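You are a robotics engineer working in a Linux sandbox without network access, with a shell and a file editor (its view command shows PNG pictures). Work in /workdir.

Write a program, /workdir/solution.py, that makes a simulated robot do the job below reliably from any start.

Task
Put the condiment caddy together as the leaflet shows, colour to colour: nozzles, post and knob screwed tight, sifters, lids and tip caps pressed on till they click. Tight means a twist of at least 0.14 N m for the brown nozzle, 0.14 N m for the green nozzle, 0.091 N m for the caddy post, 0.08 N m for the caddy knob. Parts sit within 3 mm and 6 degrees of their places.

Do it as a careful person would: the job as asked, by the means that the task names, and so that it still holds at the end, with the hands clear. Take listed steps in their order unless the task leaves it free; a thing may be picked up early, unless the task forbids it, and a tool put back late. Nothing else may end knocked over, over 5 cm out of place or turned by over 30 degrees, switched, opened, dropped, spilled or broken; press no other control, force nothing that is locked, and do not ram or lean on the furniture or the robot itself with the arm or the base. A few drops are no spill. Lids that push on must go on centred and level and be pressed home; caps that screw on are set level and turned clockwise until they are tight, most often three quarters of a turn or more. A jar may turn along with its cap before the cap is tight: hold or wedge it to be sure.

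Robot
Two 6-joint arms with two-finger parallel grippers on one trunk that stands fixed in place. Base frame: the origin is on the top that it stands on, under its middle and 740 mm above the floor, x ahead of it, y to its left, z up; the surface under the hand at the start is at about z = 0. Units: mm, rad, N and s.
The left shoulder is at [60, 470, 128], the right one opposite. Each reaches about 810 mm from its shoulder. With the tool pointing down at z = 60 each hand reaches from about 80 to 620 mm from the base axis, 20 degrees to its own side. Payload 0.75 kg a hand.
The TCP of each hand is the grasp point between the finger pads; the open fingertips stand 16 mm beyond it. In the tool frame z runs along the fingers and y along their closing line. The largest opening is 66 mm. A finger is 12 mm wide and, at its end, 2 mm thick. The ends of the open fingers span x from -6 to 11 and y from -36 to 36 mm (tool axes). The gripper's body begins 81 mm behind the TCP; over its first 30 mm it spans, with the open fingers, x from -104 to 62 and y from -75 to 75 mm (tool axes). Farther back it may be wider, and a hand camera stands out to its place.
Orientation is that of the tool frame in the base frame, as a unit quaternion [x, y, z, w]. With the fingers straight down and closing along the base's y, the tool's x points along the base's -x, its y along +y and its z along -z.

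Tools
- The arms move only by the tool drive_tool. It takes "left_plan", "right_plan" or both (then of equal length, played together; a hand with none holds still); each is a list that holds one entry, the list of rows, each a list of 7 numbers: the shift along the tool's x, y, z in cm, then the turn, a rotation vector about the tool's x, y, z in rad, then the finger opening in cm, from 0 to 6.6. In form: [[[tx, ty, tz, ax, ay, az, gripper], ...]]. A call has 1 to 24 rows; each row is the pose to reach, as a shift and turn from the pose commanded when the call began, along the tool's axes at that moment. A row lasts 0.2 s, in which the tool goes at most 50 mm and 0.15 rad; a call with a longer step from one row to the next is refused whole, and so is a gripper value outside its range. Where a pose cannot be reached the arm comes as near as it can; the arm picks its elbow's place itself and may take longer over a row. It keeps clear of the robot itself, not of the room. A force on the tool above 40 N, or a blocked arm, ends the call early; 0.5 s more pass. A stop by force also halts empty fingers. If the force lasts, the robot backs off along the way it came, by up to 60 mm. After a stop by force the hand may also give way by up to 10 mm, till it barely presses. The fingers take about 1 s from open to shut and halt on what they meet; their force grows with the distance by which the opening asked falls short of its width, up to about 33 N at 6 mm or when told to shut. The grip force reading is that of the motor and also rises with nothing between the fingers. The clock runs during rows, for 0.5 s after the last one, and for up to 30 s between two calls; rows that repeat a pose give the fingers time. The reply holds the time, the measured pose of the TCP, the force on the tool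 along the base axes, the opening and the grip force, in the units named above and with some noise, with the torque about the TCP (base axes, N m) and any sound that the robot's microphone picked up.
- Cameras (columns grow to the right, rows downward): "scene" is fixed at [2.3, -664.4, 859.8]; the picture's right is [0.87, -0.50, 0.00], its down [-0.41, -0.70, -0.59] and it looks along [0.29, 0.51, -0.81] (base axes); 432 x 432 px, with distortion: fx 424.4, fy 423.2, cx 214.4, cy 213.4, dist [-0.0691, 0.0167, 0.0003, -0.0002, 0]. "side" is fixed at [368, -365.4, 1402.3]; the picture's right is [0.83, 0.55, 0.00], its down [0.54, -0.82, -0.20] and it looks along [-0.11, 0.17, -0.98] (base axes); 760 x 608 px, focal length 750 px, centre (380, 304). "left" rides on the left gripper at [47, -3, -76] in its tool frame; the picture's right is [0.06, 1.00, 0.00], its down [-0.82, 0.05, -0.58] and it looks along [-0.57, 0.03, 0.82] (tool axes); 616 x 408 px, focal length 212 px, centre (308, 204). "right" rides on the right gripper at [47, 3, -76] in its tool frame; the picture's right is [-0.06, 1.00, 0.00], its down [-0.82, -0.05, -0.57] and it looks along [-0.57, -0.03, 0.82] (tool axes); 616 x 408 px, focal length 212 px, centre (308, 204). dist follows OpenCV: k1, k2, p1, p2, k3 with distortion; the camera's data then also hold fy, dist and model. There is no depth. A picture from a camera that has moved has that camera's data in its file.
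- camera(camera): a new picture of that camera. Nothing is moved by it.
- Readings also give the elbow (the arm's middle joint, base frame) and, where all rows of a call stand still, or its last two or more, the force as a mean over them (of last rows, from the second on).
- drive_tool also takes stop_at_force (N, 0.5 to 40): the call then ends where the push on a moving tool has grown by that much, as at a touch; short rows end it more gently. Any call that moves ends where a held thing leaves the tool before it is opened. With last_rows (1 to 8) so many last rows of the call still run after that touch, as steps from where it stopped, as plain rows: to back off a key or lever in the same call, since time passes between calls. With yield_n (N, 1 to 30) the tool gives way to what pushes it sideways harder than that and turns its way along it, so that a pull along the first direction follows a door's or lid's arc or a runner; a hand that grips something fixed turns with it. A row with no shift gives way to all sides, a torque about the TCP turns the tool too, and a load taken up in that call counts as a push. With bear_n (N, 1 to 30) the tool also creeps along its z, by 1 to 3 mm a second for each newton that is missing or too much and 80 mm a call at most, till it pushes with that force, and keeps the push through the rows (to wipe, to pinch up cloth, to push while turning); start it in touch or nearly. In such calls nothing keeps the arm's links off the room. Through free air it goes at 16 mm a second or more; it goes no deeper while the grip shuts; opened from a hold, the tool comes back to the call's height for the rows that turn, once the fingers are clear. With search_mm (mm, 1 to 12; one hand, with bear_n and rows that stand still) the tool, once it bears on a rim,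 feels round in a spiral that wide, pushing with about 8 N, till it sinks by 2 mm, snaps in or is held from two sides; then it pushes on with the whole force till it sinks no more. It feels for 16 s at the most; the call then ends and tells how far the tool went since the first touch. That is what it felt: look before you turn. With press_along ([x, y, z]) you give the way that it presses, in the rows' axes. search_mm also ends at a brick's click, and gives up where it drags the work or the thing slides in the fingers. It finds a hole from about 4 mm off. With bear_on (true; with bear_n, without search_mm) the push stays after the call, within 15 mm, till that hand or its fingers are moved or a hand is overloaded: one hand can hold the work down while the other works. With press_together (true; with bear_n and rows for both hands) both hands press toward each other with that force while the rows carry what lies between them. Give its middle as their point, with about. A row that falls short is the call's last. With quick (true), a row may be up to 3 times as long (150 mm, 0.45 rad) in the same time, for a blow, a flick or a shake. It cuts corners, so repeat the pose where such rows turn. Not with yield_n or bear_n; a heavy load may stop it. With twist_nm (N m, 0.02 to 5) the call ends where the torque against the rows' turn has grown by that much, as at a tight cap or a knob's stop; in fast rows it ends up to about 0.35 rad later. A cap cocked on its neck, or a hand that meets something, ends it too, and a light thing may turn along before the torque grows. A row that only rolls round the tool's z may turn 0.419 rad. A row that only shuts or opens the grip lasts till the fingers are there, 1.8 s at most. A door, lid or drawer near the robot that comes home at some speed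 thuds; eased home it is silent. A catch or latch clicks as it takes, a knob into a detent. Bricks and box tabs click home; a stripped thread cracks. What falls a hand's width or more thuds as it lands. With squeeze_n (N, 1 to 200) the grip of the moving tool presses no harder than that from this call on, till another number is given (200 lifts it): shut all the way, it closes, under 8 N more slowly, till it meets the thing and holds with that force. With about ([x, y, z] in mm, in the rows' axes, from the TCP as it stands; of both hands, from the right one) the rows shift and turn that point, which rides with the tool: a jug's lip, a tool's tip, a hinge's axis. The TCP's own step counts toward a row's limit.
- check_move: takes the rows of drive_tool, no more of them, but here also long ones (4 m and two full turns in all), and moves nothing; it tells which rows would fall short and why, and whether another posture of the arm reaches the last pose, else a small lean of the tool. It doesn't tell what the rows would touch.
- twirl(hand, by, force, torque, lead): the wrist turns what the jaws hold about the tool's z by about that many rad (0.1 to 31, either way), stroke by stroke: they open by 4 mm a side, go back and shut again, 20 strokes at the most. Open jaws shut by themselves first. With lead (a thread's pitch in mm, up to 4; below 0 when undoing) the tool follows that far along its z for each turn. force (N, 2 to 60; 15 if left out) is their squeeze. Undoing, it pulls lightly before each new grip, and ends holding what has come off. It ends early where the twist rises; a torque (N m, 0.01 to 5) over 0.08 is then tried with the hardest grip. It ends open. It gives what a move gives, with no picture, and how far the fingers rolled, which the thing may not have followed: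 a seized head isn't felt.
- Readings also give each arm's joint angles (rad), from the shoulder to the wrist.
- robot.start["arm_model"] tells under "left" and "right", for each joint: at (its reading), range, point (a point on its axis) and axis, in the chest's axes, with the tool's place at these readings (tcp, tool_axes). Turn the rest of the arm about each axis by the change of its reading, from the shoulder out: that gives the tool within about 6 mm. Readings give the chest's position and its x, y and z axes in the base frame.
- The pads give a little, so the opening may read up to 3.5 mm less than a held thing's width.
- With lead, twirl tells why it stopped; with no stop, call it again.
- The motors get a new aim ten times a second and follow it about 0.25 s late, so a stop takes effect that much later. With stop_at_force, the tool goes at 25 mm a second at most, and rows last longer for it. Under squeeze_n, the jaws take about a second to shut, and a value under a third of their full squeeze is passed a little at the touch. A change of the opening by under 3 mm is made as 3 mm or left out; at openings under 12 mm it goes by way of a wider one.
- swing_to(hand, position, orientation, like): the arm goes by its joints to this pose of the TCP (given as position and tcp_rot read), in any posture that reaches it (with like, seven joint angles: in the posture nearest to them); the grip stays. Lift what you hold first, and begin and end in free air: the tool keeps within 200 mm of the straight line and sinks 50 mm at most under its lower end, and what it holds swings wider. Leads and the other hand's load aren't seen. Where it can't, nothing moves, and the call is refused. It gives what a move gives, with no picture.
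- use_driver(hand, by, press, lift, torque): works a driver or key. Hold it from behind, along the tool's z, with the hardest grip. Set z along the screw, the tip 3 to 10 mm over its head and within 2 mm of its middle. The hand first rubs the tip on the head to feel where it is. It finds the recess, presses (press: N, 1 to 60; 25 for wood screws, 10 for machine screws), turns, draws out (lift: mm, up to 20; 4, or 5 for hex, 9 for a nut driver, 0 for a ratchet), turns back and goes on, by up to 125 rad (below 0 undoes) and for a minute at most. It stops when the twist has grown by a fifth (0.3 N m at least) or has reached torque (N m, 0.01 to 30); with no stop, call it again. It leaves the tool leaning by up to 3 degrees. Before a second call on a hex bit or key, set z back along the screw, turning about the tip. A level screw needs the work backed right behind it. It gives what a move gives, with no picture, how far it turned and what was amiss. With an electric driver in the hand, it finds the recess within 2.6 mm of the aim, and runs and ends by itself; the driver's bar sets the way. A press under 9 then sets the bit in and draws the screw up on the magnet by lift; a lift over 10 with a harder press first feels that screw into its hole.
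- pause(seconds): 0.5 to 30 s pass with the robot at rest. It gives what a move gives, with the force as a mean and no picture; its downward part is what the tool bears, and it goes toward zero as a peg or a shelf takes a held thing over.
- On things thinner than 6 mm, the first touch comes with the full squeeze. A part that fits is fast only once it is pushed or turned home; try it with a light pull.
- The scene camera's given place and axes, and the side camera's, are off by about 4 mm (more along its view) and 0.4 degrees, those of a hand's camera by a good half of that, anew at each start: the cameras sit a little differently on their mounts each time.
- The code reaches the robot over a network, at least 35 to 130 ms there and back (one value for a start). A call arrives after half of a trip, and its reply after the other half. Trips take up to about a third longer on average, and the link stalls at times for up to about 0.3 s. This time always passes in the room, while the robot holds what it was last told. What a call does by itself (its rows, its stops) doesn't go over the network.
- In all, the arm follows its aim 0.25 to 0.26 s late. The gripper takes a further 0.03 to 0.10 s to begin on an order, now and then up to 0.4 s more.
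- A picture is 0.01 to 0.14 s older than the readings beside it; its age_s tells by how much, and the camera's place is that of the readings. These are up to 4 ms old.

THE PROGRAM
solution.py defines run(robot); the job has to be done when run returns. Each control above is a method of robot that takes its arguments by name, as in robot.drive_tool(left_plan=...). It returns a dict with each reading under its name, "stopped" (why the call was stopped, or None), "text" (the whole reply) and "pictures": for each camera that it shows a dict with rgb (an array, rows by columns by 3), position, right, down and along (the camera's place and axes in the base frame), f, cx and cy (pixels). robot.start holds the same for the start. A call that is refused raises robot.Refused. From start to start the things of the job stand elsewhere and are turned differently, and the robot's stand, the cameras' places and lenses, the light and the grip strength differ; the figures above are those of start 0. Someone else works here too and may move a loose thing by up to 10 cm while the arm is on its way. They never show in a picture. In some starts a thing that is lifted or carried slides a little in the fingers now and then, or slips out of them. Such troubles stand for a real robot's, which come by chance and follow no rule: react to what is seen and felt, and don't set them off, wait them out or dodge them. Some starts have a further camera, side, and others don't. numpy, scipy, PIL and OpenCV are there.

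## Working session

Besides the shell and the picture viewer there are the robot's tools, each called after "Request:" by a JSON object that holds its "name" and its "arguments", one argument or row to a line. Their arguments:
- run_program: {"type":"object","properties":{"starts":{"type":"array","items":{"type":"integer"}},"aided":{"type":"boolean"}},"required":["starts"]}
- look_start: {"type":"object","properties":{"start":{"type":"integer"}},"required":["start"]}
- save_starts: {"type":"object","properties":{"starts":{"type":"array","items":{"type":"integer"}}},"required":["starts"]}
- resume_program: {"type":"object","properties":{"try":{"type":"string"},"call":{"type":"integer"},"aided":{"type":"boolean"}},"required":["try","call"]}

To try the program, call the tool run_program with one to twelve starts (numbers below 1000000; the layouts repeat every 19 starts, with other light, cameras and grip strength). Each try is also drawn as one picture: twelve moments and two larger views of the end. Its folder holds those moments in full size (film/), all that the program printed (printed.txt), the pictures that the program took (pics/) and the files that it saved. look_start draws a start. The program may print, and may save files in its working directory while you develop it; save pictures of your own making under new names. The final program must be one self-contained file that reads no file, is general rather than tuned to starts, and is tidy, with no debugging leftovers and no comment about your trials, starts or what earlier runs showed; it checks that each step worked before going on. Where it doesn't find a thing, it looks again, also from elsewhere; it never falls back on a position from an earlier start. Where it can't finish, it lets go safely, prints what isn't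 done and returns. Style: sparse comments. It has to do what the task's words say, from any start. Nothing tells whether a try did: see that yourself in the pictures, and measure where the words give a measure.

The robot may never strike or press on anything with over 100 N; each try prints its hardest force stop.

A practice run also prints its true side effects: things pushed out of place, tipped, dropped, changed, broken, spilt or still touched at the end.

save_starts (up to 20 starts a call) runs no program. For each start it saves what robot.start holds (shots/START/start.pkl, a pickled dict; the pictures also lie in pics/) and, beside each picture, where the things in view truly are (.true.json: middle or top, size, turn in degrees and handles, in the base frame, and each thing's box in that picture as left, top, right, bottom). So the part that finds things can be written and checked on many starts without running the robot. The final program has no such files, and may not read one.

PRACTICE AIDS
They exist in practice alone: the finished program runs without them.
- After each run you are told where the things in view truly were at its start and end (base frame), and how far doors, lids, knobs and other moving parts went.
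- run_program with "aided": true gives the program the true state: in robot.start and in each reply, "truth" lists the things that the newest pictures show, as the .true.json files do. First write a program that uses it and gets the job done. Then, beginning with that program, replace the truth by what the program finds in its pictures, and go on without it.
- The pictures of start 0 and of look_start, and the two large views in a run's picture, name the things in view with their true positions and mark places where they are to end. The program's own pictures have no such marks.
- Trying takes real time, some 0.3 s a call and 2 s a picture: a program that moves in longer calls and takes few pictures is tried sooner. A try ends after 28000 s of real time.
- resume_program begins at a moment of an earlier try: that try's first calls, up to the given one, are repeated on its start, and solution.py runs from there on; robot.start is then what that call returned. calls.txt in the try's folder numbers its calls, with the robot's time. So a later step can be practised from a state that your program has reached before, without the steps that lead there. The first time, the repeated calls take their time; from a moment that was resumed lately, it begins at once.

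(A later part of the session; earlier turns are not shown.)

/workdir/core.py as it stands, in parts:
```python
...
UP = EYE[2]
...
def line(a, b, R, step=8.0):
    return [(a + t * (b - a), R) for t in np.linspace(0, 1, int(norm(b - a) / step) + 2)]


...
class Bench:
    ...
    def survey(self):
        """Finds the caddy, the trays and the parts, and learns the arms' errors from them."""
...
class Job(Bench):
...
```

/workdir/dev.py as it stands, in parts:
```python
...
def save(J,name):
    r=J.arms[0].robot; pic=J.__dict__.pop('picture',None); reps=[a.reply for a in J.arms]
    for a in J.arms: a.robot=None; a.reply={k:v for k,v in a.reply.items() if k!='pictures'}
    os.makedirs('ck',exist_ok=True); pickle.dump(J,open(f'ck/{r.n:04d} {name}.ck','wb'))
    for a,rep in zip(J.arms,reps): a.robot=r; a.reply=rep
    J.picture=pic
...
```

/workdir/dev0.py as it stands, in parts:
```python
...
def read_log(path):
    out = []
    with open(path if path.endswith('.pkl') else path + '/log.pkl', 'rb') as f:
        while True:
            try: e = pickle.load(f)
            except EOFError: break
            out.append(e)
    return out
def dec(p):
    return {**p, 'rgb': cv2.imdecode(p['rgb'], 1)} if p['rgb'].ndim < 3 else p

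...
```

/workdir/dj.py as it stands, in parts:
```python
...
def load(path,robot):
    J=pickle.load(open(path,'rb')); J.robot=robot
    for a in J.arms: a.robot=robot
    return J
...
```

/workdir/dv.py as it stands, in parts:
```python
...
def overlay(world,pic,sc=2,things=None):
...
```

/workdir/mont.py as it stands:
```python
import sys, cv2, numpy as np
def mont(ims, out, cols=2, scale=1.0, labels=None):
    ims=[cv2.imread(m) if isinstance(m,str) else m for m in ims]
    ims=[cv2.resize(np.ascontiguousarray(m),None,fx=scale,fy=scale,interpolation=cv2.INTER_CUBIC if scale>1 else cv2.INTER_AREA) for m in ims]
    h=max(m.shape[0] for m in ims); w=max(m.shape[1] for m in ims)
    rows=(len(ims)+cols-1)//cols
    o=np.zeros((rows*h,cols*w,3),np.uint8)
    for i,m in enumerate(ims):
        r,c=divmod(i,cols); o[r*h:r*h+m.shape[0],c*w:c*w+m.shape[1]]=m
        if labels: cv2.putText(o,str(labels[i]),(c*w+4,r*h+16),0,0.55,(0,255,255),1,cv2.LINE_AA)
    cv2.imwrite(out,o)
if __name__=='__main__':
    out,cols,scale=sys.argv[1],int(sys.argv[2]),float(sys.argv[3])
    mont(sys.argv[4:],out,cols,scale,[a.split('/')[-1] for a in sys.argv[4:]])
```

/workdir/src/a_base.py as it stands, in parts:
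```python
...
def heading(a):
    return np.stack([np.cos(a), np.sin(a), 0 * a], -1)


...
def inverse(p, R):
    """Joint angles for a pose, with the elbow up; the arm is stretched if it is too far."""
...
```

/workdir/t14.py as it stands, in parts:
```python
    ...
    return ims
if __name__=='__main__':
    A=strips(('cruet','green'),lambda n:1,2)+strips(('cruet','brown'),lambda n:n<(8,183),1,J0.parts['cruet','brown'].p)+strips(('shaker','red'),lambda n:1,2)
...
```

Request:
{"name": "run_program", "arguments": {
  "starts": [5,7,15],
  "aided": true
}}

```text
start 5: the program ran to its end; ended at 205 s after 161 calls; force stops 0; side effects: none; picture: runs/022_start5/film.png
truly, at the start (base frame, mm): condiment caddy middle [364.0, -2.0, 16.0], turned -91.0 degrees; blue salt shaker middle [424.0, 390.0, 38.0], turned -102.0 degrees; grey pepper shaker middle [424.0, -230.0, 38.0], turned -78.0 degrees; brown soy sauce cruet middle [424.0, -300.0, 59.0], turned -114.0 degrees; red chilli shaker middle [343.0, 291.0, 38.0], turned -10.0 degrees; yellow garlic shaker middle [350.0, -370.0, 38.0], turned -78.0 degrees; green vinegar cruet middle [410.0, 223.0, 59.0], turned -16.0 degrees; blue sifter middle [276.0, -230.0, 11.0], turned 90.0 degrees; blue shaker lid middle [276.0, 250.0, 14.0], turned 90.0 degrees; grey sifter middle [260.0, 315.0, 11.0], turned -100.0 degrees; grey shaker lid middle [379.0, -168.0, 14.0], turned 178.0 degrees; brown nozzle middle [407.0, 307.0, 22.0], turned -178.0 degrees; brown tip cap middle [276.0, -300.0, 17.0], turned 90.0 degrees; red sifter middle [350.0, -300.0, 11.0], turned 90.0 degrees; red shaker lid middle [276.0, -160.0, 14.0], turned 90.0 degrees; yellow sifter middle [306.0, 163.0, 11.0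], turned 84.0 degrees
truly, at the end (base frame, mm): condiment caddy middle [316.0, 21.0, 16.0], turned -100.0 degrees; blue salt shaker middle [424.0, 390.0, 38.0], turned -102.0 degrees; grey pepper shaker middle [424.0, -230.0, 38.0], turned -78.0 degrees; brown soy sauce cruet middle [424.0, -300.0, 59.0], turned -114.0 degrees; red chilli shaker middle [343.0, 291.0, 38.0], turned -10.0 degrees; yellow garlic shaker middle [327.0, 81.0, 50.0], turned -70.0 degrees; green vinegar cruet middle [410.0, 223.0, 59.0], turned -16.0 degrees; blue sifter middle [276.0, -230.0, 11.0], turned 90.0 degrees; blue shaker lid middle [276.0, 250.0, 14.0], turned 90.0 degrees; grey sifter middle [260.0, 315.0, 11.0], turned -100.0 degrees; grey shaker lid middle [379.0, -168.0, 14.0], turned 178.0 degrees; brown nozzle middle [407.0, 307.0, 22.0], turned -178.0 degrees; brown tip cap middle [276.0, -300.0, 17.0], turned 90.0 degrees; red sifter middle [350.0, -300.0, 11.0], turned 90.0 degrees; red shaker lid middle [276.0, -160.0, 14.0], turned 90.0 degrees; yellow sifter middle [327.0, 81.0, 81.0], turned 158.0 degrees
missing after survey []
yellow shaker seated; calls 35-91 t 122 off [ 0.  -0.4  0.1]
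yellow sifter seated; calls 91-124 t 161 off [-0.1  0.2 -0.1]
yellow lid seated; calls 124-160 t 202 off [0.  0.  0.4]
Not done: red shaker, grey shaker, blue shaker, red sifter, grey sifter, blue sifter, red lid, grey lid, blue lid, green cruet, brown cruet, green nozzle, brown nozzle, green tip cap, brown tip cap, post, knob.
cpu 15

start 7: the program ran to its end; ended at 157 s after 96 calls; force stops 0; side effects: none; picture: runs/022_start7/film.png
truly, at the start (base frame, mm): condiment caddy middle [296.0, 58.0, 16.0], turned -95.0 degrees; blue salt shaker middle [374.0, 440.0, 38.0], turned -102.0 degrees; grey pepper shaker middle [374.0, -180.0, 38.0], turned -78.0 degrees; brown soy sauce cruet middle [374.0, -250.0, 59.0], turned -114.0 degrees; red chilli shaker middle [232.0, 279.0, 38.0], turned 130.0 degrees; yellow garlic shaker middle [300.0, -320.0, 38.0], turned -78.0 degrees; green vinegar cruet middle [374.0, 300.0, 59.0], turned -66.0 degrees; blue sifter middle [226.0, -180.0, 11.0], turned 90.0 degrees; blue shaker lid middle [358.0, 226.0, 14.0], turned 164.0 degrees; grey sifter middle [210.0, 377.0, 11.0], turned 32.0 degrees; grey shaker lid middle [300.0, -110.0, 14.0], turned 90.0 degrees; brown nozzle middle [203.0, 214.0, 22.0], turned -113.0 degrees; brown tip cap middle [282.0, -204.0, 13.0], turned -118.0 degrees; red sifter middle [300.0, -250.0, 11.0], turned 90.0 degrees; red shaker lid middle [223.0, -100.0, 14.0], turned 39.0 degrees; yellow sifter middle [300.0, 300.0, 11.0], turned 90.0 degrees
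truly, at the end (base frame, mm): condiment caddy middle [296.0, 58.0, 16.0], turned -95.0 degrees; blue salt shaker middle [374.0, 440.0, 38.0], turned -102.0 degrees; grey pepper shaker middle [374.0, -180.0, 38.0], turned -78.0 degrees; brown soy sauce cruet middle [374.0, -250.0, 59.0], turned -114.0 degrees; red chilli shaker middle [232.0, 279.0, 38.0], turned 130.0 degrees; yellow garlic shaker middle [300.0, -320.0, 38.0], turned -78.0 degrees; green vinegar cruet middle [374.0, 300.0, 59.0], turned -66.0 degrees; blue sifter middle [226.0, -180.0, 11.0], turned 90.0 degrees; blue shaker lid middle [358.0, 226.0, 14.0], turned 164.0 degrees; grey sifter middle [210.0, 377.0, 11.0], turned 32.0 degrees; grey shaker lid middle [300.0, -110.0, 14.0], turned 90.0 degrees; brown nozzle middle [203.0, 214.0, 22.0], turned -113.0 degrees; brown tip cap middle [282.0, -204.0, 13.0], turned -118.0 degrees; red sifter middle [300.0, -250.0, 11.0], turned 90.0 degrees; red shaker lid middle [223.0, -100.0, 14.0], turned 39.0 degrees; yellow sifter middle [300.0, 300.0, 11.0], turned 90.0 degrees
missing after survey ['red sifter', 'grey sifter', 'blue sifter', 'yellow lid', 'red lid', 'grey lid', 'brown cruet', 'green nozzle', 'brown tip cap', 'post']
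green tip cap [-0.64  0.77 -0.  ]
Trying again: the right arm was stopped: stopped in row 4 (right hand): the arm was blocked; the commanded pose is now the measured one.
Trying again: the right arm was stopped: stopped in row 3 (right hand): the arm was blocked; the commanded pose is now the measured one.
brown tip cap [0. 0. 1.]
Trying again: the brown tip cap was not found.
Trying again: the brown tip cap was not found.
cpu 11

start 15: the program ran to its end; ended at 225 s after 192 calls; force stops 0; side effects: none; picture: runs/022_start15/film.png
truly, at the start (base frame, mm): condiment caddy middle [321.0, -143.0, 16.0], turned 87.0 degrees; blue salt shaker middle [424.0, 240.0, 38.0], turned -102.0 degrees; grey pepper shaker middle [424.0, -380.0, 38.0], turned -78.0 degrees; brown soy sauce cruet middle [424.0, -450.0, 59.0], turned -114.0 degrees; red chilli shaker middle [432.0, 172.0, 38.0], turned 168.0 degrees; yellow garlic shaker middle [350.0, -520.0, 38.0], turned -78.0 degrees; green vinegar cruet middle [360.0, 160.0, 59.0], turned -39.0 degrees; blue sifter middle [276.0, -380.0, 11.0], turned 90.0 degrees; blue shaker lid middle [276.0, 100.0, 14.0], turned 90.0 degrees; grey sifter middle [345.0, 88.0, 11.0], turned -107.0 degrees; grey shaker lid middle [350.0, -310.0, 14.0], turned 90.0 degrees; brown nozzle middle [279.0, 9.0, 22.0], turned -32.0 degrees; brown tip cap middle [267.0, -447.0, 14.0], turned -26.0 degrees; red sifter middle [350.0, -450.0, 11.0], turned 90.0 degrees; red shaker lid middle [276.0, -310.0, 14.0], turned 90.0 degrees; yellow sifter middle [430.0, 17.0, 11.0], turned -145.0 degrees
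truly, at the end (base frame, mm): condiment caddy middle [321.0, -143.0, 16.0], turned 87.0 degrees; blue salt shaker middle [424.0, 240.0, 38.0], turned -102.0 degrees; grey pepper shaker middle [424.0, -380.0, 38.0], turned -78.0 degrees; brown soy sauce cruet middle [424.0, -450.0, 59.0], turned -114.0 degrees; red chilli shaker middle [432.0, 172.0, 38.0], turned 168.0 degrees; yellow garlic shaker middle [318.0, -204.0, 50.0], turned -78.0 degrees; green vinegar cruet middle [360.0, 160.0, 59.0], turned -39.0 degrees; blue sifter middle [276.0, -380.0, 11.0], turned 90.0 degrees; blue shaker lid middle [276.0, 100.0, 14.0], turned 90.0 degrees; grey sifter middle [345.0, 88.0, 11.0], turned -107.0 degrees; grey shaker lid middle [350.0, -310.0, 14.0], turned 90.0 degrees; brown nozzle middle [279.0, 9.0, 22.0], turned -32.0 degrees; brown tip cap middle [267.0, -447.0, 14.0], turned -26.0 degrees; red sifter middle [350.0, -450.0, 11.0], turned 90.0 degrees; red shaker lid middle [276.0, -310.0, 14.0], turned 90.0 degrees; yellow sifter middle [318.0, -204.0, 81.0], turned -86.0 degrees
missing after survey []
yellow shaker seated; calls 20-54 t 71 off [0.1 0.8 0.1]
yellow sifter seated; calls 54-124 t 149 off [0.2 0.  0.2]
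yellow lid seated; calls 124-191 t 223 off [-0.1 -0.1  0.2]
Not done: red shaker, grey shaker, blue shaker, red sifter, grey sifter, blue sifter, red lid, grey lid, blue lid, green cruet, brown cruet, green nozzle, brown nozzle, green tip cap, brown tip cap, post, knob.
cpu 15
```

```bash
cd /workdir; cut -c1-230 runs/022_start7/log.txt | sed -n '1,110p' | grep -v "> detect\|= detect"
```

```text
   1    2.3 l 8 [286.5 164.3 287.8] tilt [0.1 0.9] q6 -0.94 F [-1.7  2.6 -3.1] T -0.05 w 66.0 
   3    4.7 r 7 [ 284.7 -166.5  289. ] tilt [-0.3 -0.1] q6 0.93 F [1.5 3.9 1.8] T -0.03 w 66.0 
   5    6.9 l 5 [328.2 285.1 253.6] tilt [-0.2 -0.6] q6 -0.63 F [ 2.  -2.1  1.5] T 0.02 w 66.0 
   7    9.7 l 9 [305.  387.7 256.6] tilt [ 0.3 -0.3] q6 -1.28 F [ 1.3 -1.5  0.6] T -0.01 w 66.0 
   9   13.7 l 16 [266.3 351.8 255. ] tilt [0.  0.1] q6 0.32 F [ 1.7 -0.1  1.2] T 0.07 w 66.0 
  11   16.3 l 9 [209.6 345.3 255.9] tilt [ 0.2 -0.1] q6 -0.75 F [ 1.4 -0.6  1.3] T -0.07 w 66.0 
  13   17.8 r 3 [ 339.2 -172.7  259.9] tilt [0.9 1.2] q6 0.80 F [-0.5  0.3  2. ] T -0.04 w 66.0 
  15   20.4 r 9 [ 309.6 -274.2  256.7] tilt [-0.2  0.3] q6 1.55 F [2.6 2.7 1.2] T 0.06 w 66.0 
  17   24.4 r 16 [ 271.  -239.7  254.6] tilt [0.4 0. ] q6 -0.08 F [0.8 0.3 1.2] T -0.02 w 66.0 
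  19   27.0 r 9 [ 215.7 -231.5  256. ] tilt [-0.   0.1] q6 0.98 F [1.9 1.  1.3] T 0.06 w 66.0 
  20   27.0 errors [array([-0.8, -0.1,  0. ,  3.1,  0.3,  5. ]), array([ 1.1,  0.4,  0.1, -2.5, -0.6,  0.6])]
  20   27.0 caddy [292.8  57.9  16. ] [ 0. -0.  1.] [296.0, 58.0, 16.0]
  20   27.0 tray [294.9 335.2   5.6] [-0. -0.  1.] 
  20   27.0 green cruet [369.3 300.8  59.1] [-0.  0.  1.] [374.0, 300.0, 59.0]
  20   27.0 yellow shaker [294.1 440.5  38. ] [-0.  0.  1.] [300.0, -320.0, 38.0]
  20   27.0 red shaker [227.2 278.7  37.9] [-0.  0.  1.] [232.0, 279.0, 38.0]
  20   27.0 grey shaker [204.6 376.6  38. ] [-0. -0.  1.] [374.0, -180.0, 38.0]
  20   27.0 blue shaker [368.2 441.   37.8] [-0. -0.  1.] [374.0, 440.0, 38.0]
  20   27.0 brown nozzle [199.  213.5  21.5] [-0.  0.  1.] [203.0, 214.0, 22.0]
  20   27.0 knob [220.  439.7  20.3] [ 0. -0.  1.] 
  20   27.0 yellow sifter [295.1 300.1  10.7] [-0.  0.  1.] [300.0, 300.0, 11.0]
  20   27.0 blue lid [353.7 226.7  14.1] [0. 0. 1.] [358.0, 226.0, 14.0]
  20   27.0 green tip cap [292.7 205.2  13.2] [-0.64  0.77 -0.  ] 
  20   27.0 > bring_near
  20   27.0 > plan_grip green tip cap [left,right] [0.79,-0.79]
  20   27.0 > plan_grip green tip cap [left,right] [0]
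  20   27.0 = plan_grip Grip(left,green tip cap,yaw 3.14,lean 0.00,open 31.5)
  20   27.0 > take Grip(left,green tip cap,yaw 3.14,lean 0.00,open 31.5)
  20   27.0   > grasp Grip(left,green tip cap,yaw 3.14,lean 0.00,open 31.5)
  20   27.0     > park right
  21   33.9       r 7 [ 226.  -297.6  252.8] tilt [-0.5 -0.3] q6 0.79 F [-0.6 -1.7 -1.8] T 0.06 w 66.0  the right upper arm leant on something, up to 16 N stops so far: 1 stopped in row 4 (right hand): the arm was blocked; the com
  21   33.9       TROUBLE the right arm was stopped: stopped in row 4 (right hand): the arm was blocked; the commanded pose is now the measured one
  21   33.9     TROUBLE the right arm was stopped: stopped in row 4 (right hand): the arm was blocked; the commanded pose is now the measured one
  21   33.9   TROUBLE the right arm was stopped: stopped in row 4 (right hand): the arm was blocked; the commanded pose is now the measured one
  21   33.9 > recover
  22   34.9   r 2 [ 225.8 -297.1  253. ] tilt [-0.5 -0.3] q6 0.79 F [-0.1 -2.3 -1.9] T 0.04 w 66.0  the right upper arm leant on something, up to 9 N stops so far: 1
  23   36.0   r 2 [ 225.7 -297.   253. ] tilt [-0.3 -0.2] q6 0.79 F [-0.2 -2.2 -1.6] T -0.01 w 66.0  the right upper arm leant on something, up to 6 N stops so far: 1
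  24   37.4   r 4 [ 225.5 -293.5  287.1] tilt [-0.6 -0.2] q6 0.79 F [-1.3 -1.1 -2.3] T -0.03 w 66.0  the right upper arm leant on something, up to 6 N stops so far: 1
  25   38.5   l 2 [210.5 345.7 255.1] tilt [ 0.4 -0.1] q6 -0.75 F [-0.3  0.2  0. ] T -0.02 w 30.9  stops so far: 1
  26   39.7   l 2 [210.8 345.5 254.6] tilt [0.3 0.1] q6 -0.75 F [-0.4  0.6 -0.4] T 0.03 w 41.1  stops so far: 1
  27   41.1   l 4 [211.2 345.2 286.6] tilt [0.2 0.1] q6 -0.75 F [-1.2  1.3 -2.1] T -0.02 w 41.1  stops so far: 1
  27   41.1 > plan_grip green tip cap [left,right] [0.79,-0.79]
  27   41.1 > plan_grip green tip cap [left,right] [0]
  27   41.1 = plan_grip Grip(left,green tip cap,yaw 3.14,lean 0.00,open 31.5)
  27   41.1 > take Grip(left,green tip cap,yaw 3.14,lean 0.00,open 31.5)
  27   41.1   > grasp Grip(left,green tip cap,yaw 3.14,lean 0.00,open 31.5)
  27   41.1     > park right
  28   42.2       r 5 [ 227.1 -309.   281.7] tilt [-0.9 -0.4] q6 0.73 F [-1.1 -1.7 -2.9] T 0.03 w 66.0  the right upper arm leant on something, up to 17 N stops so far: 2 stopped in row 3 (right hand): the arm was blocked; the com
  28   42.2       TROUBLE the right arm was stopped: stopped in row 3 (right hand): the arm was blocked; the commanded pose is now the measured one
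  28   42.2     TROUBLE the right arm was stopped: stopped in row 3 (right hand): the arm was blocked; the commanded pose is now the measured one
  28   42.2   TROUBLE the right arm was stopped: stopped in row 3 (right hand): the arm was blocked; the commanded pose is now the measured one
  28   42.2 > recover
  29   43.3   r 2 [ 226.9 -308.5  282. ] tilt [-1.  -0.4] q6 0.73 F [-1.  -1.6 -2.1] T 0.02 w 66.0  stops so far: 2
  30   44.3   r 2 [ 226.4 -307.8  282. ] tilt [-0.9 -0.4] q6 0.73 F [-0.6 -1.1 -1.6] T 0.05 w 66.0  stops so far: 2
  31   45.8   r 4 [ 228.7 -305.5  315.9] tilt [-1.3 -0.7] q6 0.73 F [-1.8 -2.  -2.9] T -0.05 w 66.0  stops so far: 2
  32   46.8   l 2 [211.7 345.  286.6] tilt [0.3 0.2] q6 -0.76 F [ 0.8 -0.4  1.7] T -0.02 w 30.9  stops so far: 2
  33   48.0   l 2 [211.6 345.5 285.5] tilt [0.4 0.1] q6 -0.75 F [ 1.7 -1.1  1.5] T -0.01 w 41.1  stops so far: 2
  34   49.5   l 4 [211.6 344.8 318.4] tilt [0.3 0.2] q6 -0.76 F [-0.1  1.5 -1.8] T -0.05 w 41.1  stops so far: 2
  34   49.5 > search brown tip cap
  34   49.5   > park right
  35   50.6     r 5 [ 230.2 -326.3  305.1] tilt [-1.1 -0.4] q6 0.65 F [-1.7 -0.6 -1.9] T 0.04 w 66.0  the right upper arm leant on something, up to 17 N stops so far: 3 stopped in row 3 (right hand): the arm was blocked; the comma
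  35   50.6     TROUBLE the right arm was stopped: stopped in row 3 (right hand): the arm was blocked; the commanded pose is now the measured one
  35   50.6   > park right
  36   51.8     r 5 [ 234.9 -344.3  290.1] tilt [-1.8 -1. ] q6 0.57 F [-0.8 -1.1 -2.1] T -0.02 w 66.0  the right upper arm leant on something, up to 25 N stops so far: 4 stopped in row 3 (right hand): the arm was blocked; the comm
  36   51.8     TROUBLE the right arm was stopped: stopped in row 3 (right hand): the arm was blocked; the commanded pose is now the measured one
  36   51.8   > park right
  37   53.0     r 4 [ 236.9 -366.9  275.6] tilt [-1.8 -0.8] q6 0.47 F [-1.5 -1.  -2.6] T 0.06 w 66.0  the right upper arm leant on something, up to 17 N stops so far: 5 stopped in row 3 (right hand): the arm was blocked; the comma
  37   53.0     TROUBLE the right arm was stopped: stopped in row 3 (right hand): the arm was blocked; the commanded pose is now the measured one
  37   53.0   > park right
  38   54.4     r 4 [ 239.7 -428.   252.8] tilt [0.4 0.1] q6 0.20 F [1.2 0.6 1.7] T -0.03 w 66.0  stops so far: 5
```

View /workdir/runs/022_start7/film.png

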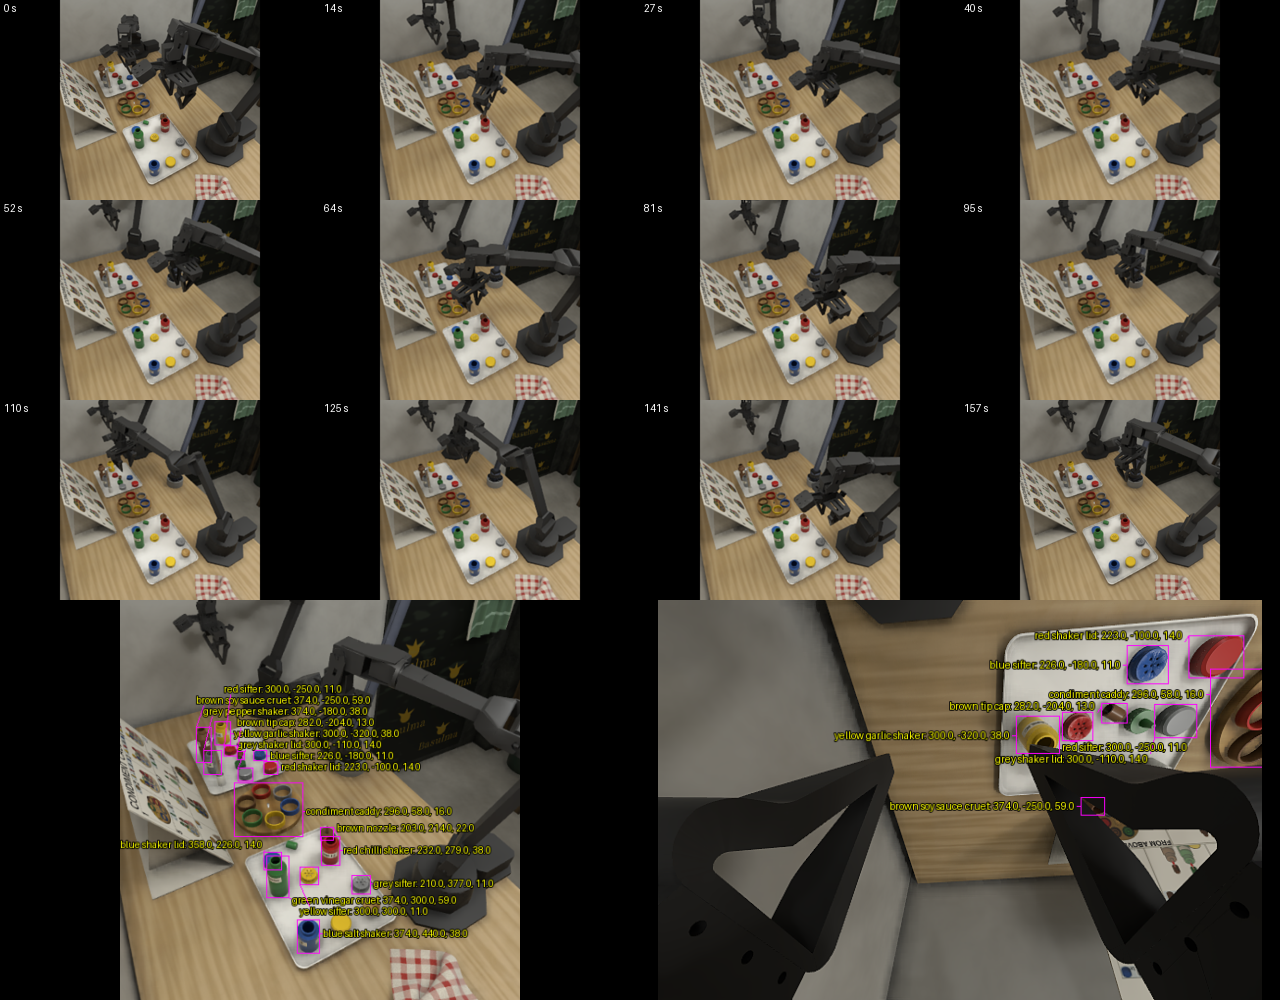

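```bash
cd /workdir; python - <<'E'
from mont import mont
mont([f'shots/{s}/pics/000_scene.png' for s in range(19)],'v/a.png',5,0.9,list(range(19)))
E
ls shots/*/pics/000_side.png
```

```text
shots/0/pics/000_side.png
shots/1/pics/000_side.png
shots/10/pics/000_side.png
shots/11/pics/000_side.png
shots/12/pics/000_side.png
shots/13/pics/000_side.png
shots/14/pics/000_side.png
shots/15/pics/000_side.png
shots/16/pics/000_side.png
shots/17/pics/000_side.png
shots/18/pics/000_side.png
shots/2/pics/000_side.png
shots/3/pics/000_side.png
shots/4/pics/000_side.png
shots/5/pics/000_side.png
shots/6/pics/000_side.png
shots/7/pics/000_side.png
shots/8/pics/000_side.png
shots/9/pics/000_side.png
```

View /workdir/v/a.png

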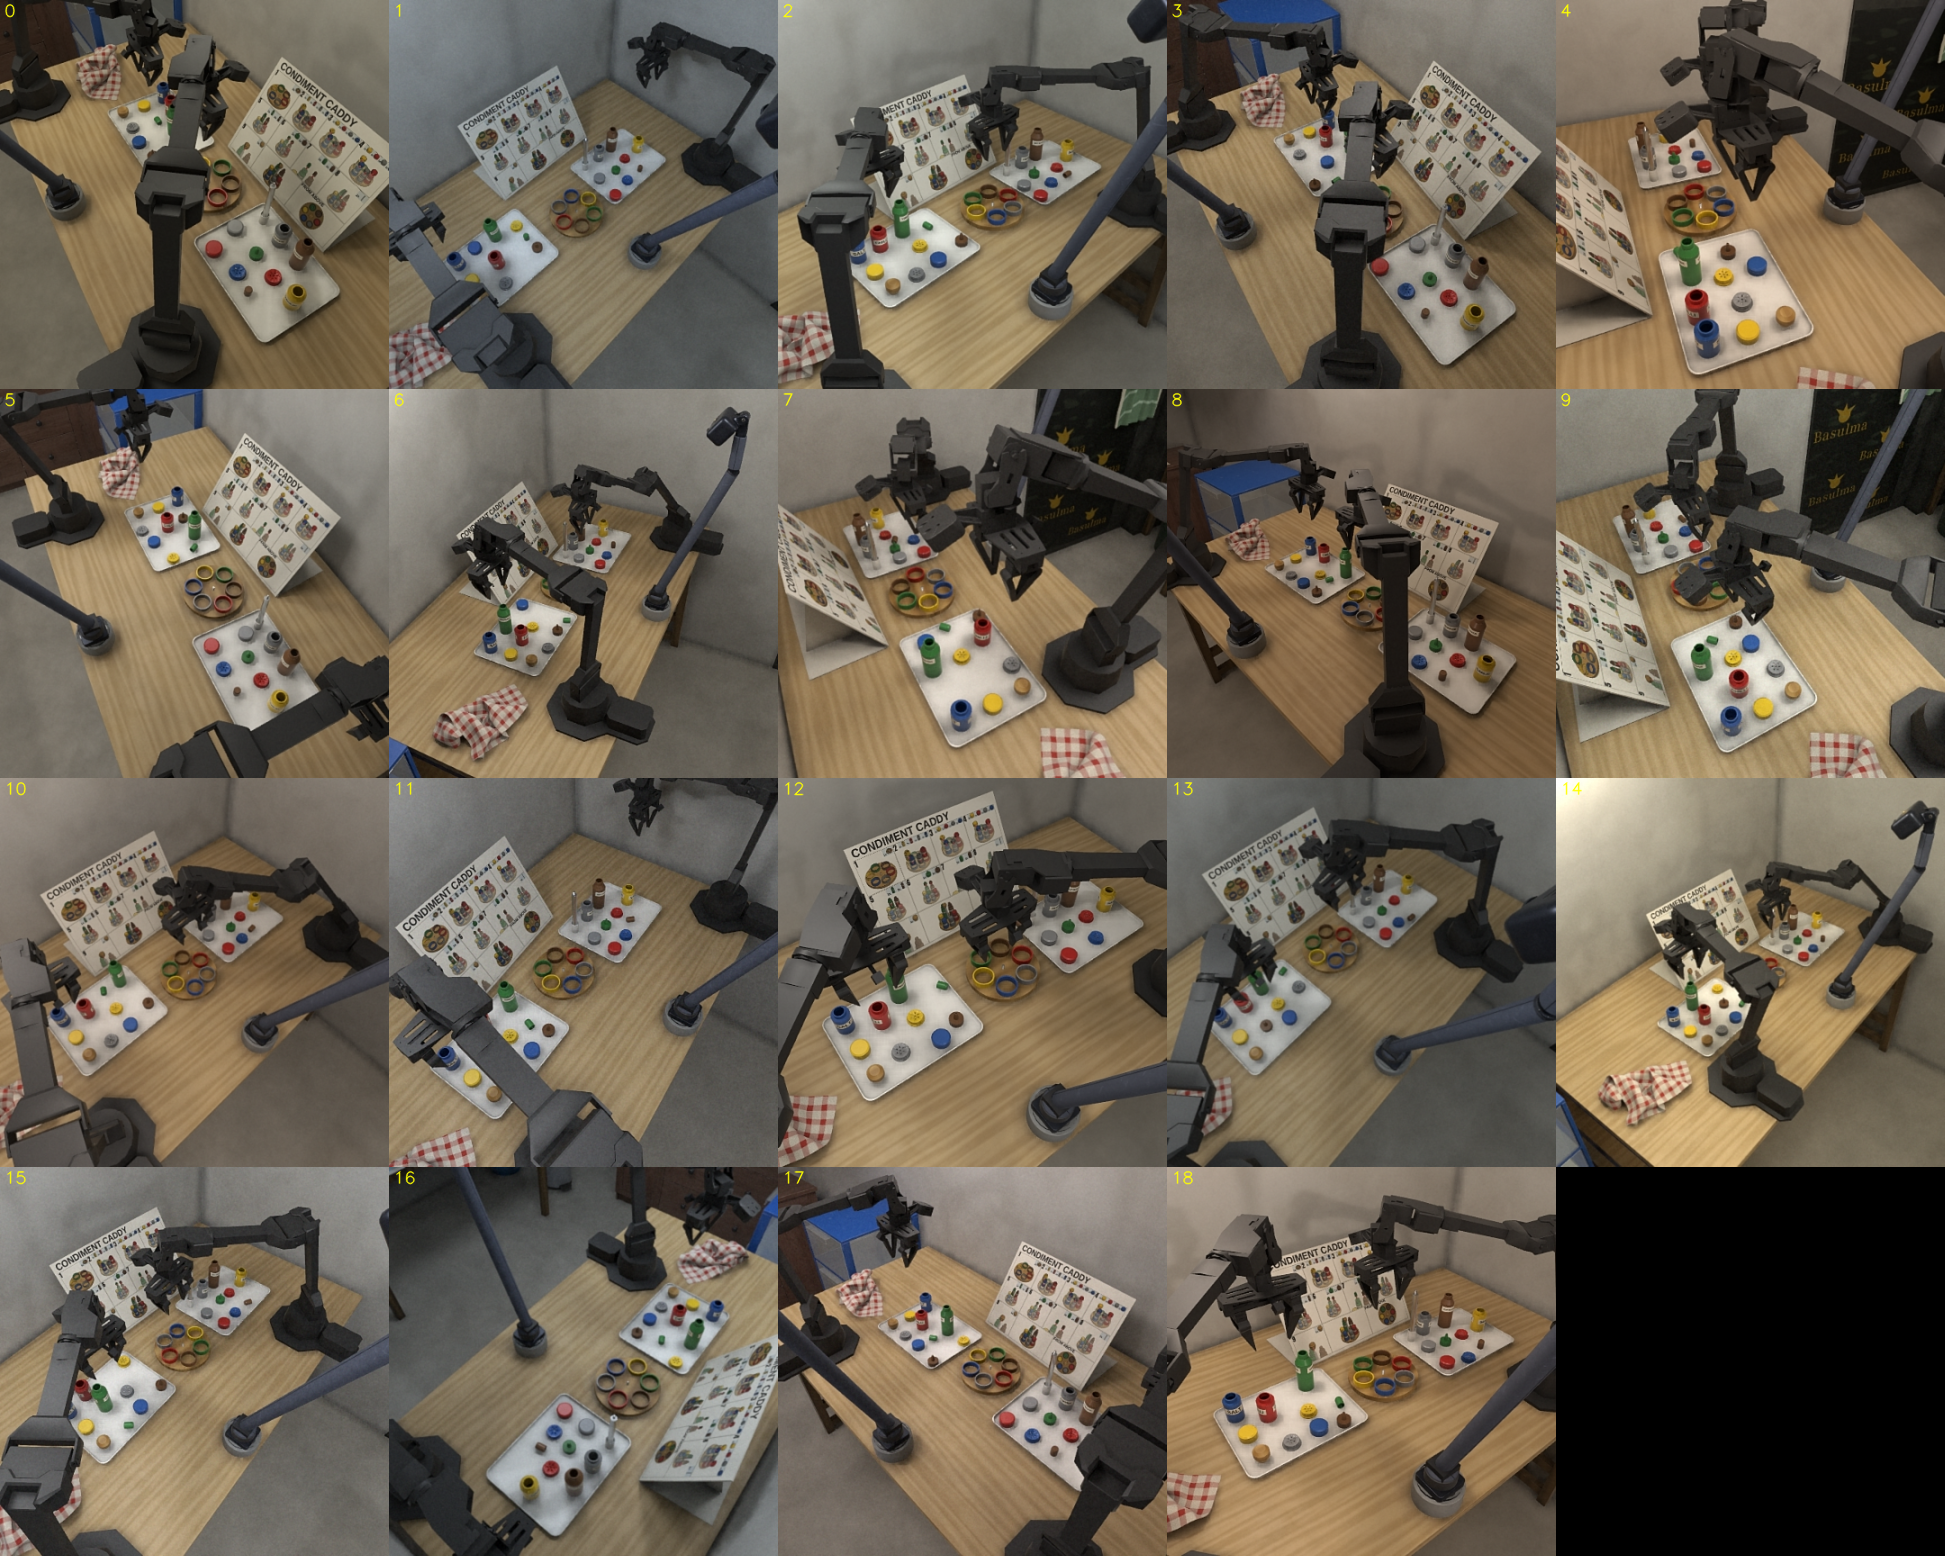

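```bash
cd /workdir; cat > t17.py <<'E'
from dv import *
import json
L=read_log('runs/022_start7')
for i,(n,kw,rep) in enumerate(L):
    if n=='drive_tool' and 'right_plan' in kw:
        q=np.array(rep['right_joint angles'])[[0,1,3,4,5,6]]
        R=Rotation.from_quat(rep['right_tcp_rot']).as_matrix(); q=inverse(np.array(rep['right_position'])-[60,-470,128],R)
        c=np.array([60,-470,128])+300*(np.sin(q[1])*heading(q[0])+np.cos(q[1])*UP)
        print(i,rep['right_position'],'q1,q2',q[:2],'corner',c.round(),'elbow',rep['right_elbow'],[l for l in rep['text'].split('\n') if 'leant' in l])
E
python t17.py | head -24; python - <<'E'
import cv2,json,numpy as np
from mont import mont
ims=[]
for s in (1,7):
    im=cv2.imread(f'shots/{s}/pics/000_side.png'); c=json.load(open(f'shots/{s}/pics/000_side.json'))
    A=np.array([c['right'],c['down'],c['along']]); 
    def pr(X):
        l=A@(np.array(X)-c['position']); return int(c['f']*l[0]/l[2]+c['cx']),int(c['f']*l[1]/l[2]+c['cy'])
    for y in (-550,-600,-650): cv2.line(im,pr((-200,y,0)),pr((700,y,0)),(0,0,255),1)
    for x in (600,700): cv2.line(im,pr((x,-700,0)),pr((x,700,0)),(255,0,0),1)
    ims.append(im)
mont(ims,'v/a.png',2)
E
```

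```text
3 [284.7, -166.5, 289.0] q1,q2 [0.93 0.09] corner [  76. -448.  427.] elbow [112.1, -401.2, 421.1] []
13 [338.9, -173.5, 259.7] q1,q2 [0.79 0.16] corner [  93. -437.  424.] elbow [133.9, -394.7, 415.1] []
15 [306.3, -273.3, 256.0] q1,q2 [ 0.64 -0.14] corner [  26. -495.  425.] elbow [72.9, -460.0, 432.9] []
17 [267.2, -239.6, 253.9] q1,q2 [ 0.81 -0.16] corner [  26. -505.  424.] elbow [66.9, -462.1, 434.0] []
19 [211.4, -232.9, 254.6] q1,q2 [ 0.97 -0.25] corner [  17. -532.  418.] elbow [50.1, -485.1, 433.1] []
21 [222.5, -296.4, 251.3] q1,q2 [ 0.78 -0.39] corner [ -21. -550.  405.] elbow [17.9, -511.1, 428.0] ['the right upper arm leant on something, up to 16 N']
22 [222.3, -295.9, 251.5] q1,q2 [ 0.78 -0.39] corner [ -21. -550.  406.] elbow [17.9, -511.1, 428.0] ['the right upper arm leant on something, up to 9 N']
23 [222.2, -295.8, 251.5] q1,q2 [ 0.78 -0.39] corner [ -21. -550.  405.] elbow [17.9, -511.1, 428.0] ['the right upper arm leant on something, up to 6 N']
24 [222.0, -292.8, 285.7] q1,q2 [ 0.79 -0.37] corner [ -16. -546.  408.] elbow [22.9, -507.0, 429.0] ['the right upper arm leant on something, up to 6 N']
28 [223.5, -307.9, 280.2] q1,q2 [ 0.74 -0.4 ] corner [ -26. -548.  405.] elbow [14.9, -511.1, 427.7] ['the right upper arm leant on something, up to 17 N']
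29 [223.3, -307.4, 280.5] q1,q2 [ 0.74 -0.4 ] corner [ -26. -548.  405.] elbow [14.9, -511.1, 427.7] []
30 [222.8, -306.7, 280.5] q1,q2 [ 0.74 -0.4 ] corner [ -26. -548.  405.] elbow [14.9, -511.1, 427.7] []
31 [225.2, -304.9, 314.4] q1,q2 [ 0.74 -0.36] corner [ -17. -541.  409.] elbow [24.1, -503.0, 430.0] []
35 [226.6, -325.1, 303.4] q1,q2 [ 0.67 -0.41] corner [ -34. -544.  403.] elbow [9.0, -510.0, 427.0] ['the right upper arm leant on something, up to 17 N']
36 [231.4, -342.4, 288.4] q1,q2 [ 0.59 -0.43] corner [ -45. -541.  400.] elbow [-0.1, -509.9, 425.1] ['the right upper arm leant on something, up to 25 N']
37 [233.5, -364.2, 273.7] q1,q2 [ 0.5  -0.48] corner [ -61. -536.  395.] elbow [-14.0, -510.0, 422.1] ['the right upper arm leant on something, up to 17 N']
38 [237.2, -423.5, 250.6] q1,q2 [ 0.21 -0.58] corner [-101. -504.  379.] elbow [-52.0, -493.0, 411.9] []
52 [229.3, -389.0, 243.8] q1,q2 [ 0.39 -0.55] corner [ -85. -530.  383.] elbow [-37.9, -511.0, 415.1] ['the right upper arm leant on something, up to 39 N']
53 [229.9, -388.3, 243.2] q1,q2 [ 0.4  -0.55] corner [ -84. -530.  384.] elbow [-37.0, -510.9, 414.9] ['the right upper arm leant on something, up to 43 N']
54 [230.2, -389.5, 242.0] q1,q2 [ 0.4  -0.55] corner [ -84. -530.  384.] elbow [-37.0, -510.9, 414.9] ['the right upper arm leant on something, up to 46 N']
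55 [236.7, -424.5, 249.3] q1,q2 [ 0.19 -0.59] corner [-103. -501.  378.] elbow [-54.0, -492.0, 411.0] ['the right upper arm leant on something, up to 4 N']
84 [231.1, -393.5, 245.9] q1,q2 [ 0.38 -0.57] corner [ -90. -530.  381.] elbow [-42.9, -510.8, 413.0] ['the right upper arm leant on something, up to 36 N']
85 [232.6, -395.4, 245.1] q1,q2 [ 0.38 -0.57] corner [ -89. -530.  381.] elbow [-42.2, -511.0, 413.2] ['the right upper arm leant on something, up to 45 N']
86 [231.9, -396.2, 244.4] q1,q2 [ 0.38 -0.56] corner [ -89. -529.  382.] elbow [-42.2, -511.0, 413.2] ['the right upper arm leant on something, up to 49 N']
```

View /workdir/v/a.png

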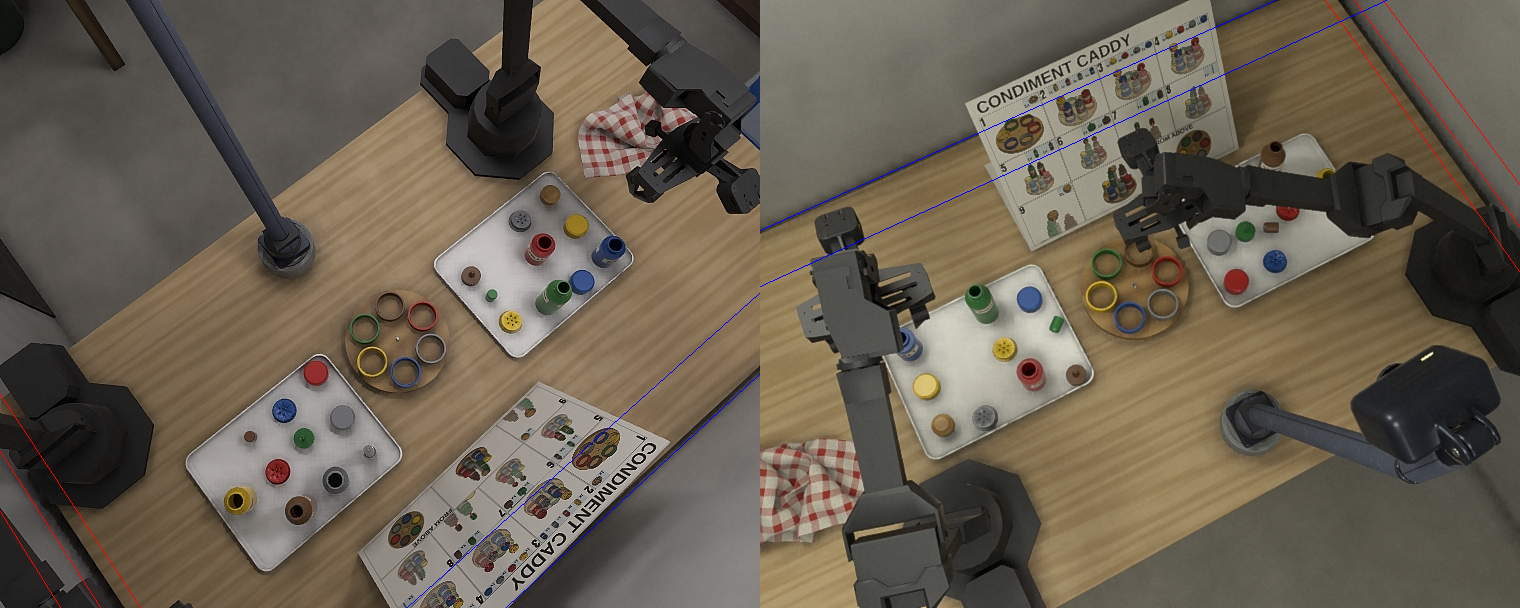

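```bash
cd /workdir; cat > t18.py <<'E'
# replay the survey offline from a log
from dv import *
import dev
class Replay:
    Refused=Exception
    def __init__(s,run):
        s.L=read_log(run); s.i=0; s.start=s.rep(0)
    def rep(s,i):
        r=dict(s.L[i][2]); r['pictures']={k:dec(v) for k,v in r['pictures'].items()}; return r
    def drive_tool(s,**k):
        j=s.i+1
        if s.L[j][0]=='drive_tool': s.i=j
        return s.rep(s.i)
    def camera(s,camera):
        s.i+=1
        while s.L[s.i][0]!='camera': s.i+=1
        return s.rep(s.i)
if __name__=='__main__':
    ft=core.find_trays; keep=[]
    def ft2(world,pics):
        keep.append(pics); r=ft(world,pics); print('trays',[p for p,R in r]); return r
    core.find_trays=ft2
    cd=core.candidates
    def cd2(world,pics,t,*a):
        r=cd(world,pics,t,*a); print(f'  {t.name:14s}',' | '.join(f'{s:.2f} {p[:2].round()}{"L" if R[2,2]<.5 else ""}' for s,p,R in r[:3])); return r
    core.candidates=cd2
    for run in sys.argv[1:]:
        J=Job(Replay('runs/'+run)); J.survey()
    mont([overlay(J.world,p,1) for p in keep[-1][:2]],'v/a.png',2)
E
OMP_NUM_THREADS=1 python t18.py 022_start5 022_start7
```

```text
trays [array([ 352., -268.,    0.]), array([352., 284.,   0.])]
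  green cruet    0.56 [414. 221.]
  brown cruet    0.50 [ 426. -301.]
  yellow shaker  0.65 [ 351. -373.] | 0.47 [351. 389.]
  red shaker     0.73 [345. 290.] | 0.48 [ 276. -160.]
  grey shaker    0.61 [ 426. -232.] | 0.47 [ 381. -169.] | 0.47 [264. 314.]
  blue shaker    0.71 [426. 389.] | 0.50 [276. 248.] | 0.44 [ 276. -232.]
  green nozzle   0.83 [ 351. -232.]
  brown nozzle   0.44 [408. 305.] | 0.18 [ 282. -295.]
  knob           0.84 [276. 389.]
  yellow sifter  0.79 [306. 161.] | 0.36 [354. 392.]
  red sifter     0.77 [ 351. -301.] | 0.29 [ 279. -160.]
  grey sifter    0.69 [264. 314.] | 0.27 [ 381. -166.]
  blue sifter    0.77 [ 276. -232.] | 0.28 [279. 248.]
  yellow lid     0.85 [351. 389.]
  red lid        0.82 [ 276. -160.]
  grey lid       0.69 [ 381. -169.]
  blue lid       0.82 [279. 248.]
  green tip cap  0.76 [373. 164.]L | 0.75 [395. 176.]L | 0.48 [378. 159.]L
  brown tip cap  0.73 [ 276. -301.]
  post           0.58 [ 426. -163.] | 0.47 [ 417. -163.] | 0.38 [ 405. -163.]
trays [array([284., 332.,   0.])]
  green cruet    0.51 [369. 302.]
  brown cruet    
  yellow shaker  0.45 [294. 440.] | 0.36 [297. 299.]
  red shaker     0.60 [228. 278.]
  grey shaker    0.50 [207. 377.]
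  blue shaker    0.69 [369. 443.] | 0.50 [354. 227.]
  green nozzle   0.24 [300. 209.] | 0.23 [288. 197.]
  brown nozzle   0.73 [198. 212.]
  knob           0.81 [219. 440.]
  yellow sifter  0.69 [294. 299.]
  red sifter     
  grey sifter    0.30 [357. 287.] | 0.29 [393. 443.] | 0.02 [198. 272.]
  blue sifter    0.34 [354. 227.]
  yellow lid     
  red lid        
  grey lid       0.22 [201. 272.] | 0.03 [357. 287.] | 0.01 [387. 440.]
  blue lid       0.83 [354. 227.]
  green tip cap  0.63 [300. 195.]L | 0.58 [288. 217.]L | 0.57 [283. 212.]L
  brown tip cap  
  post           0.26 [345. 242.] | 0.25 [189. 455.] | 0.24 [333. 227.]
```

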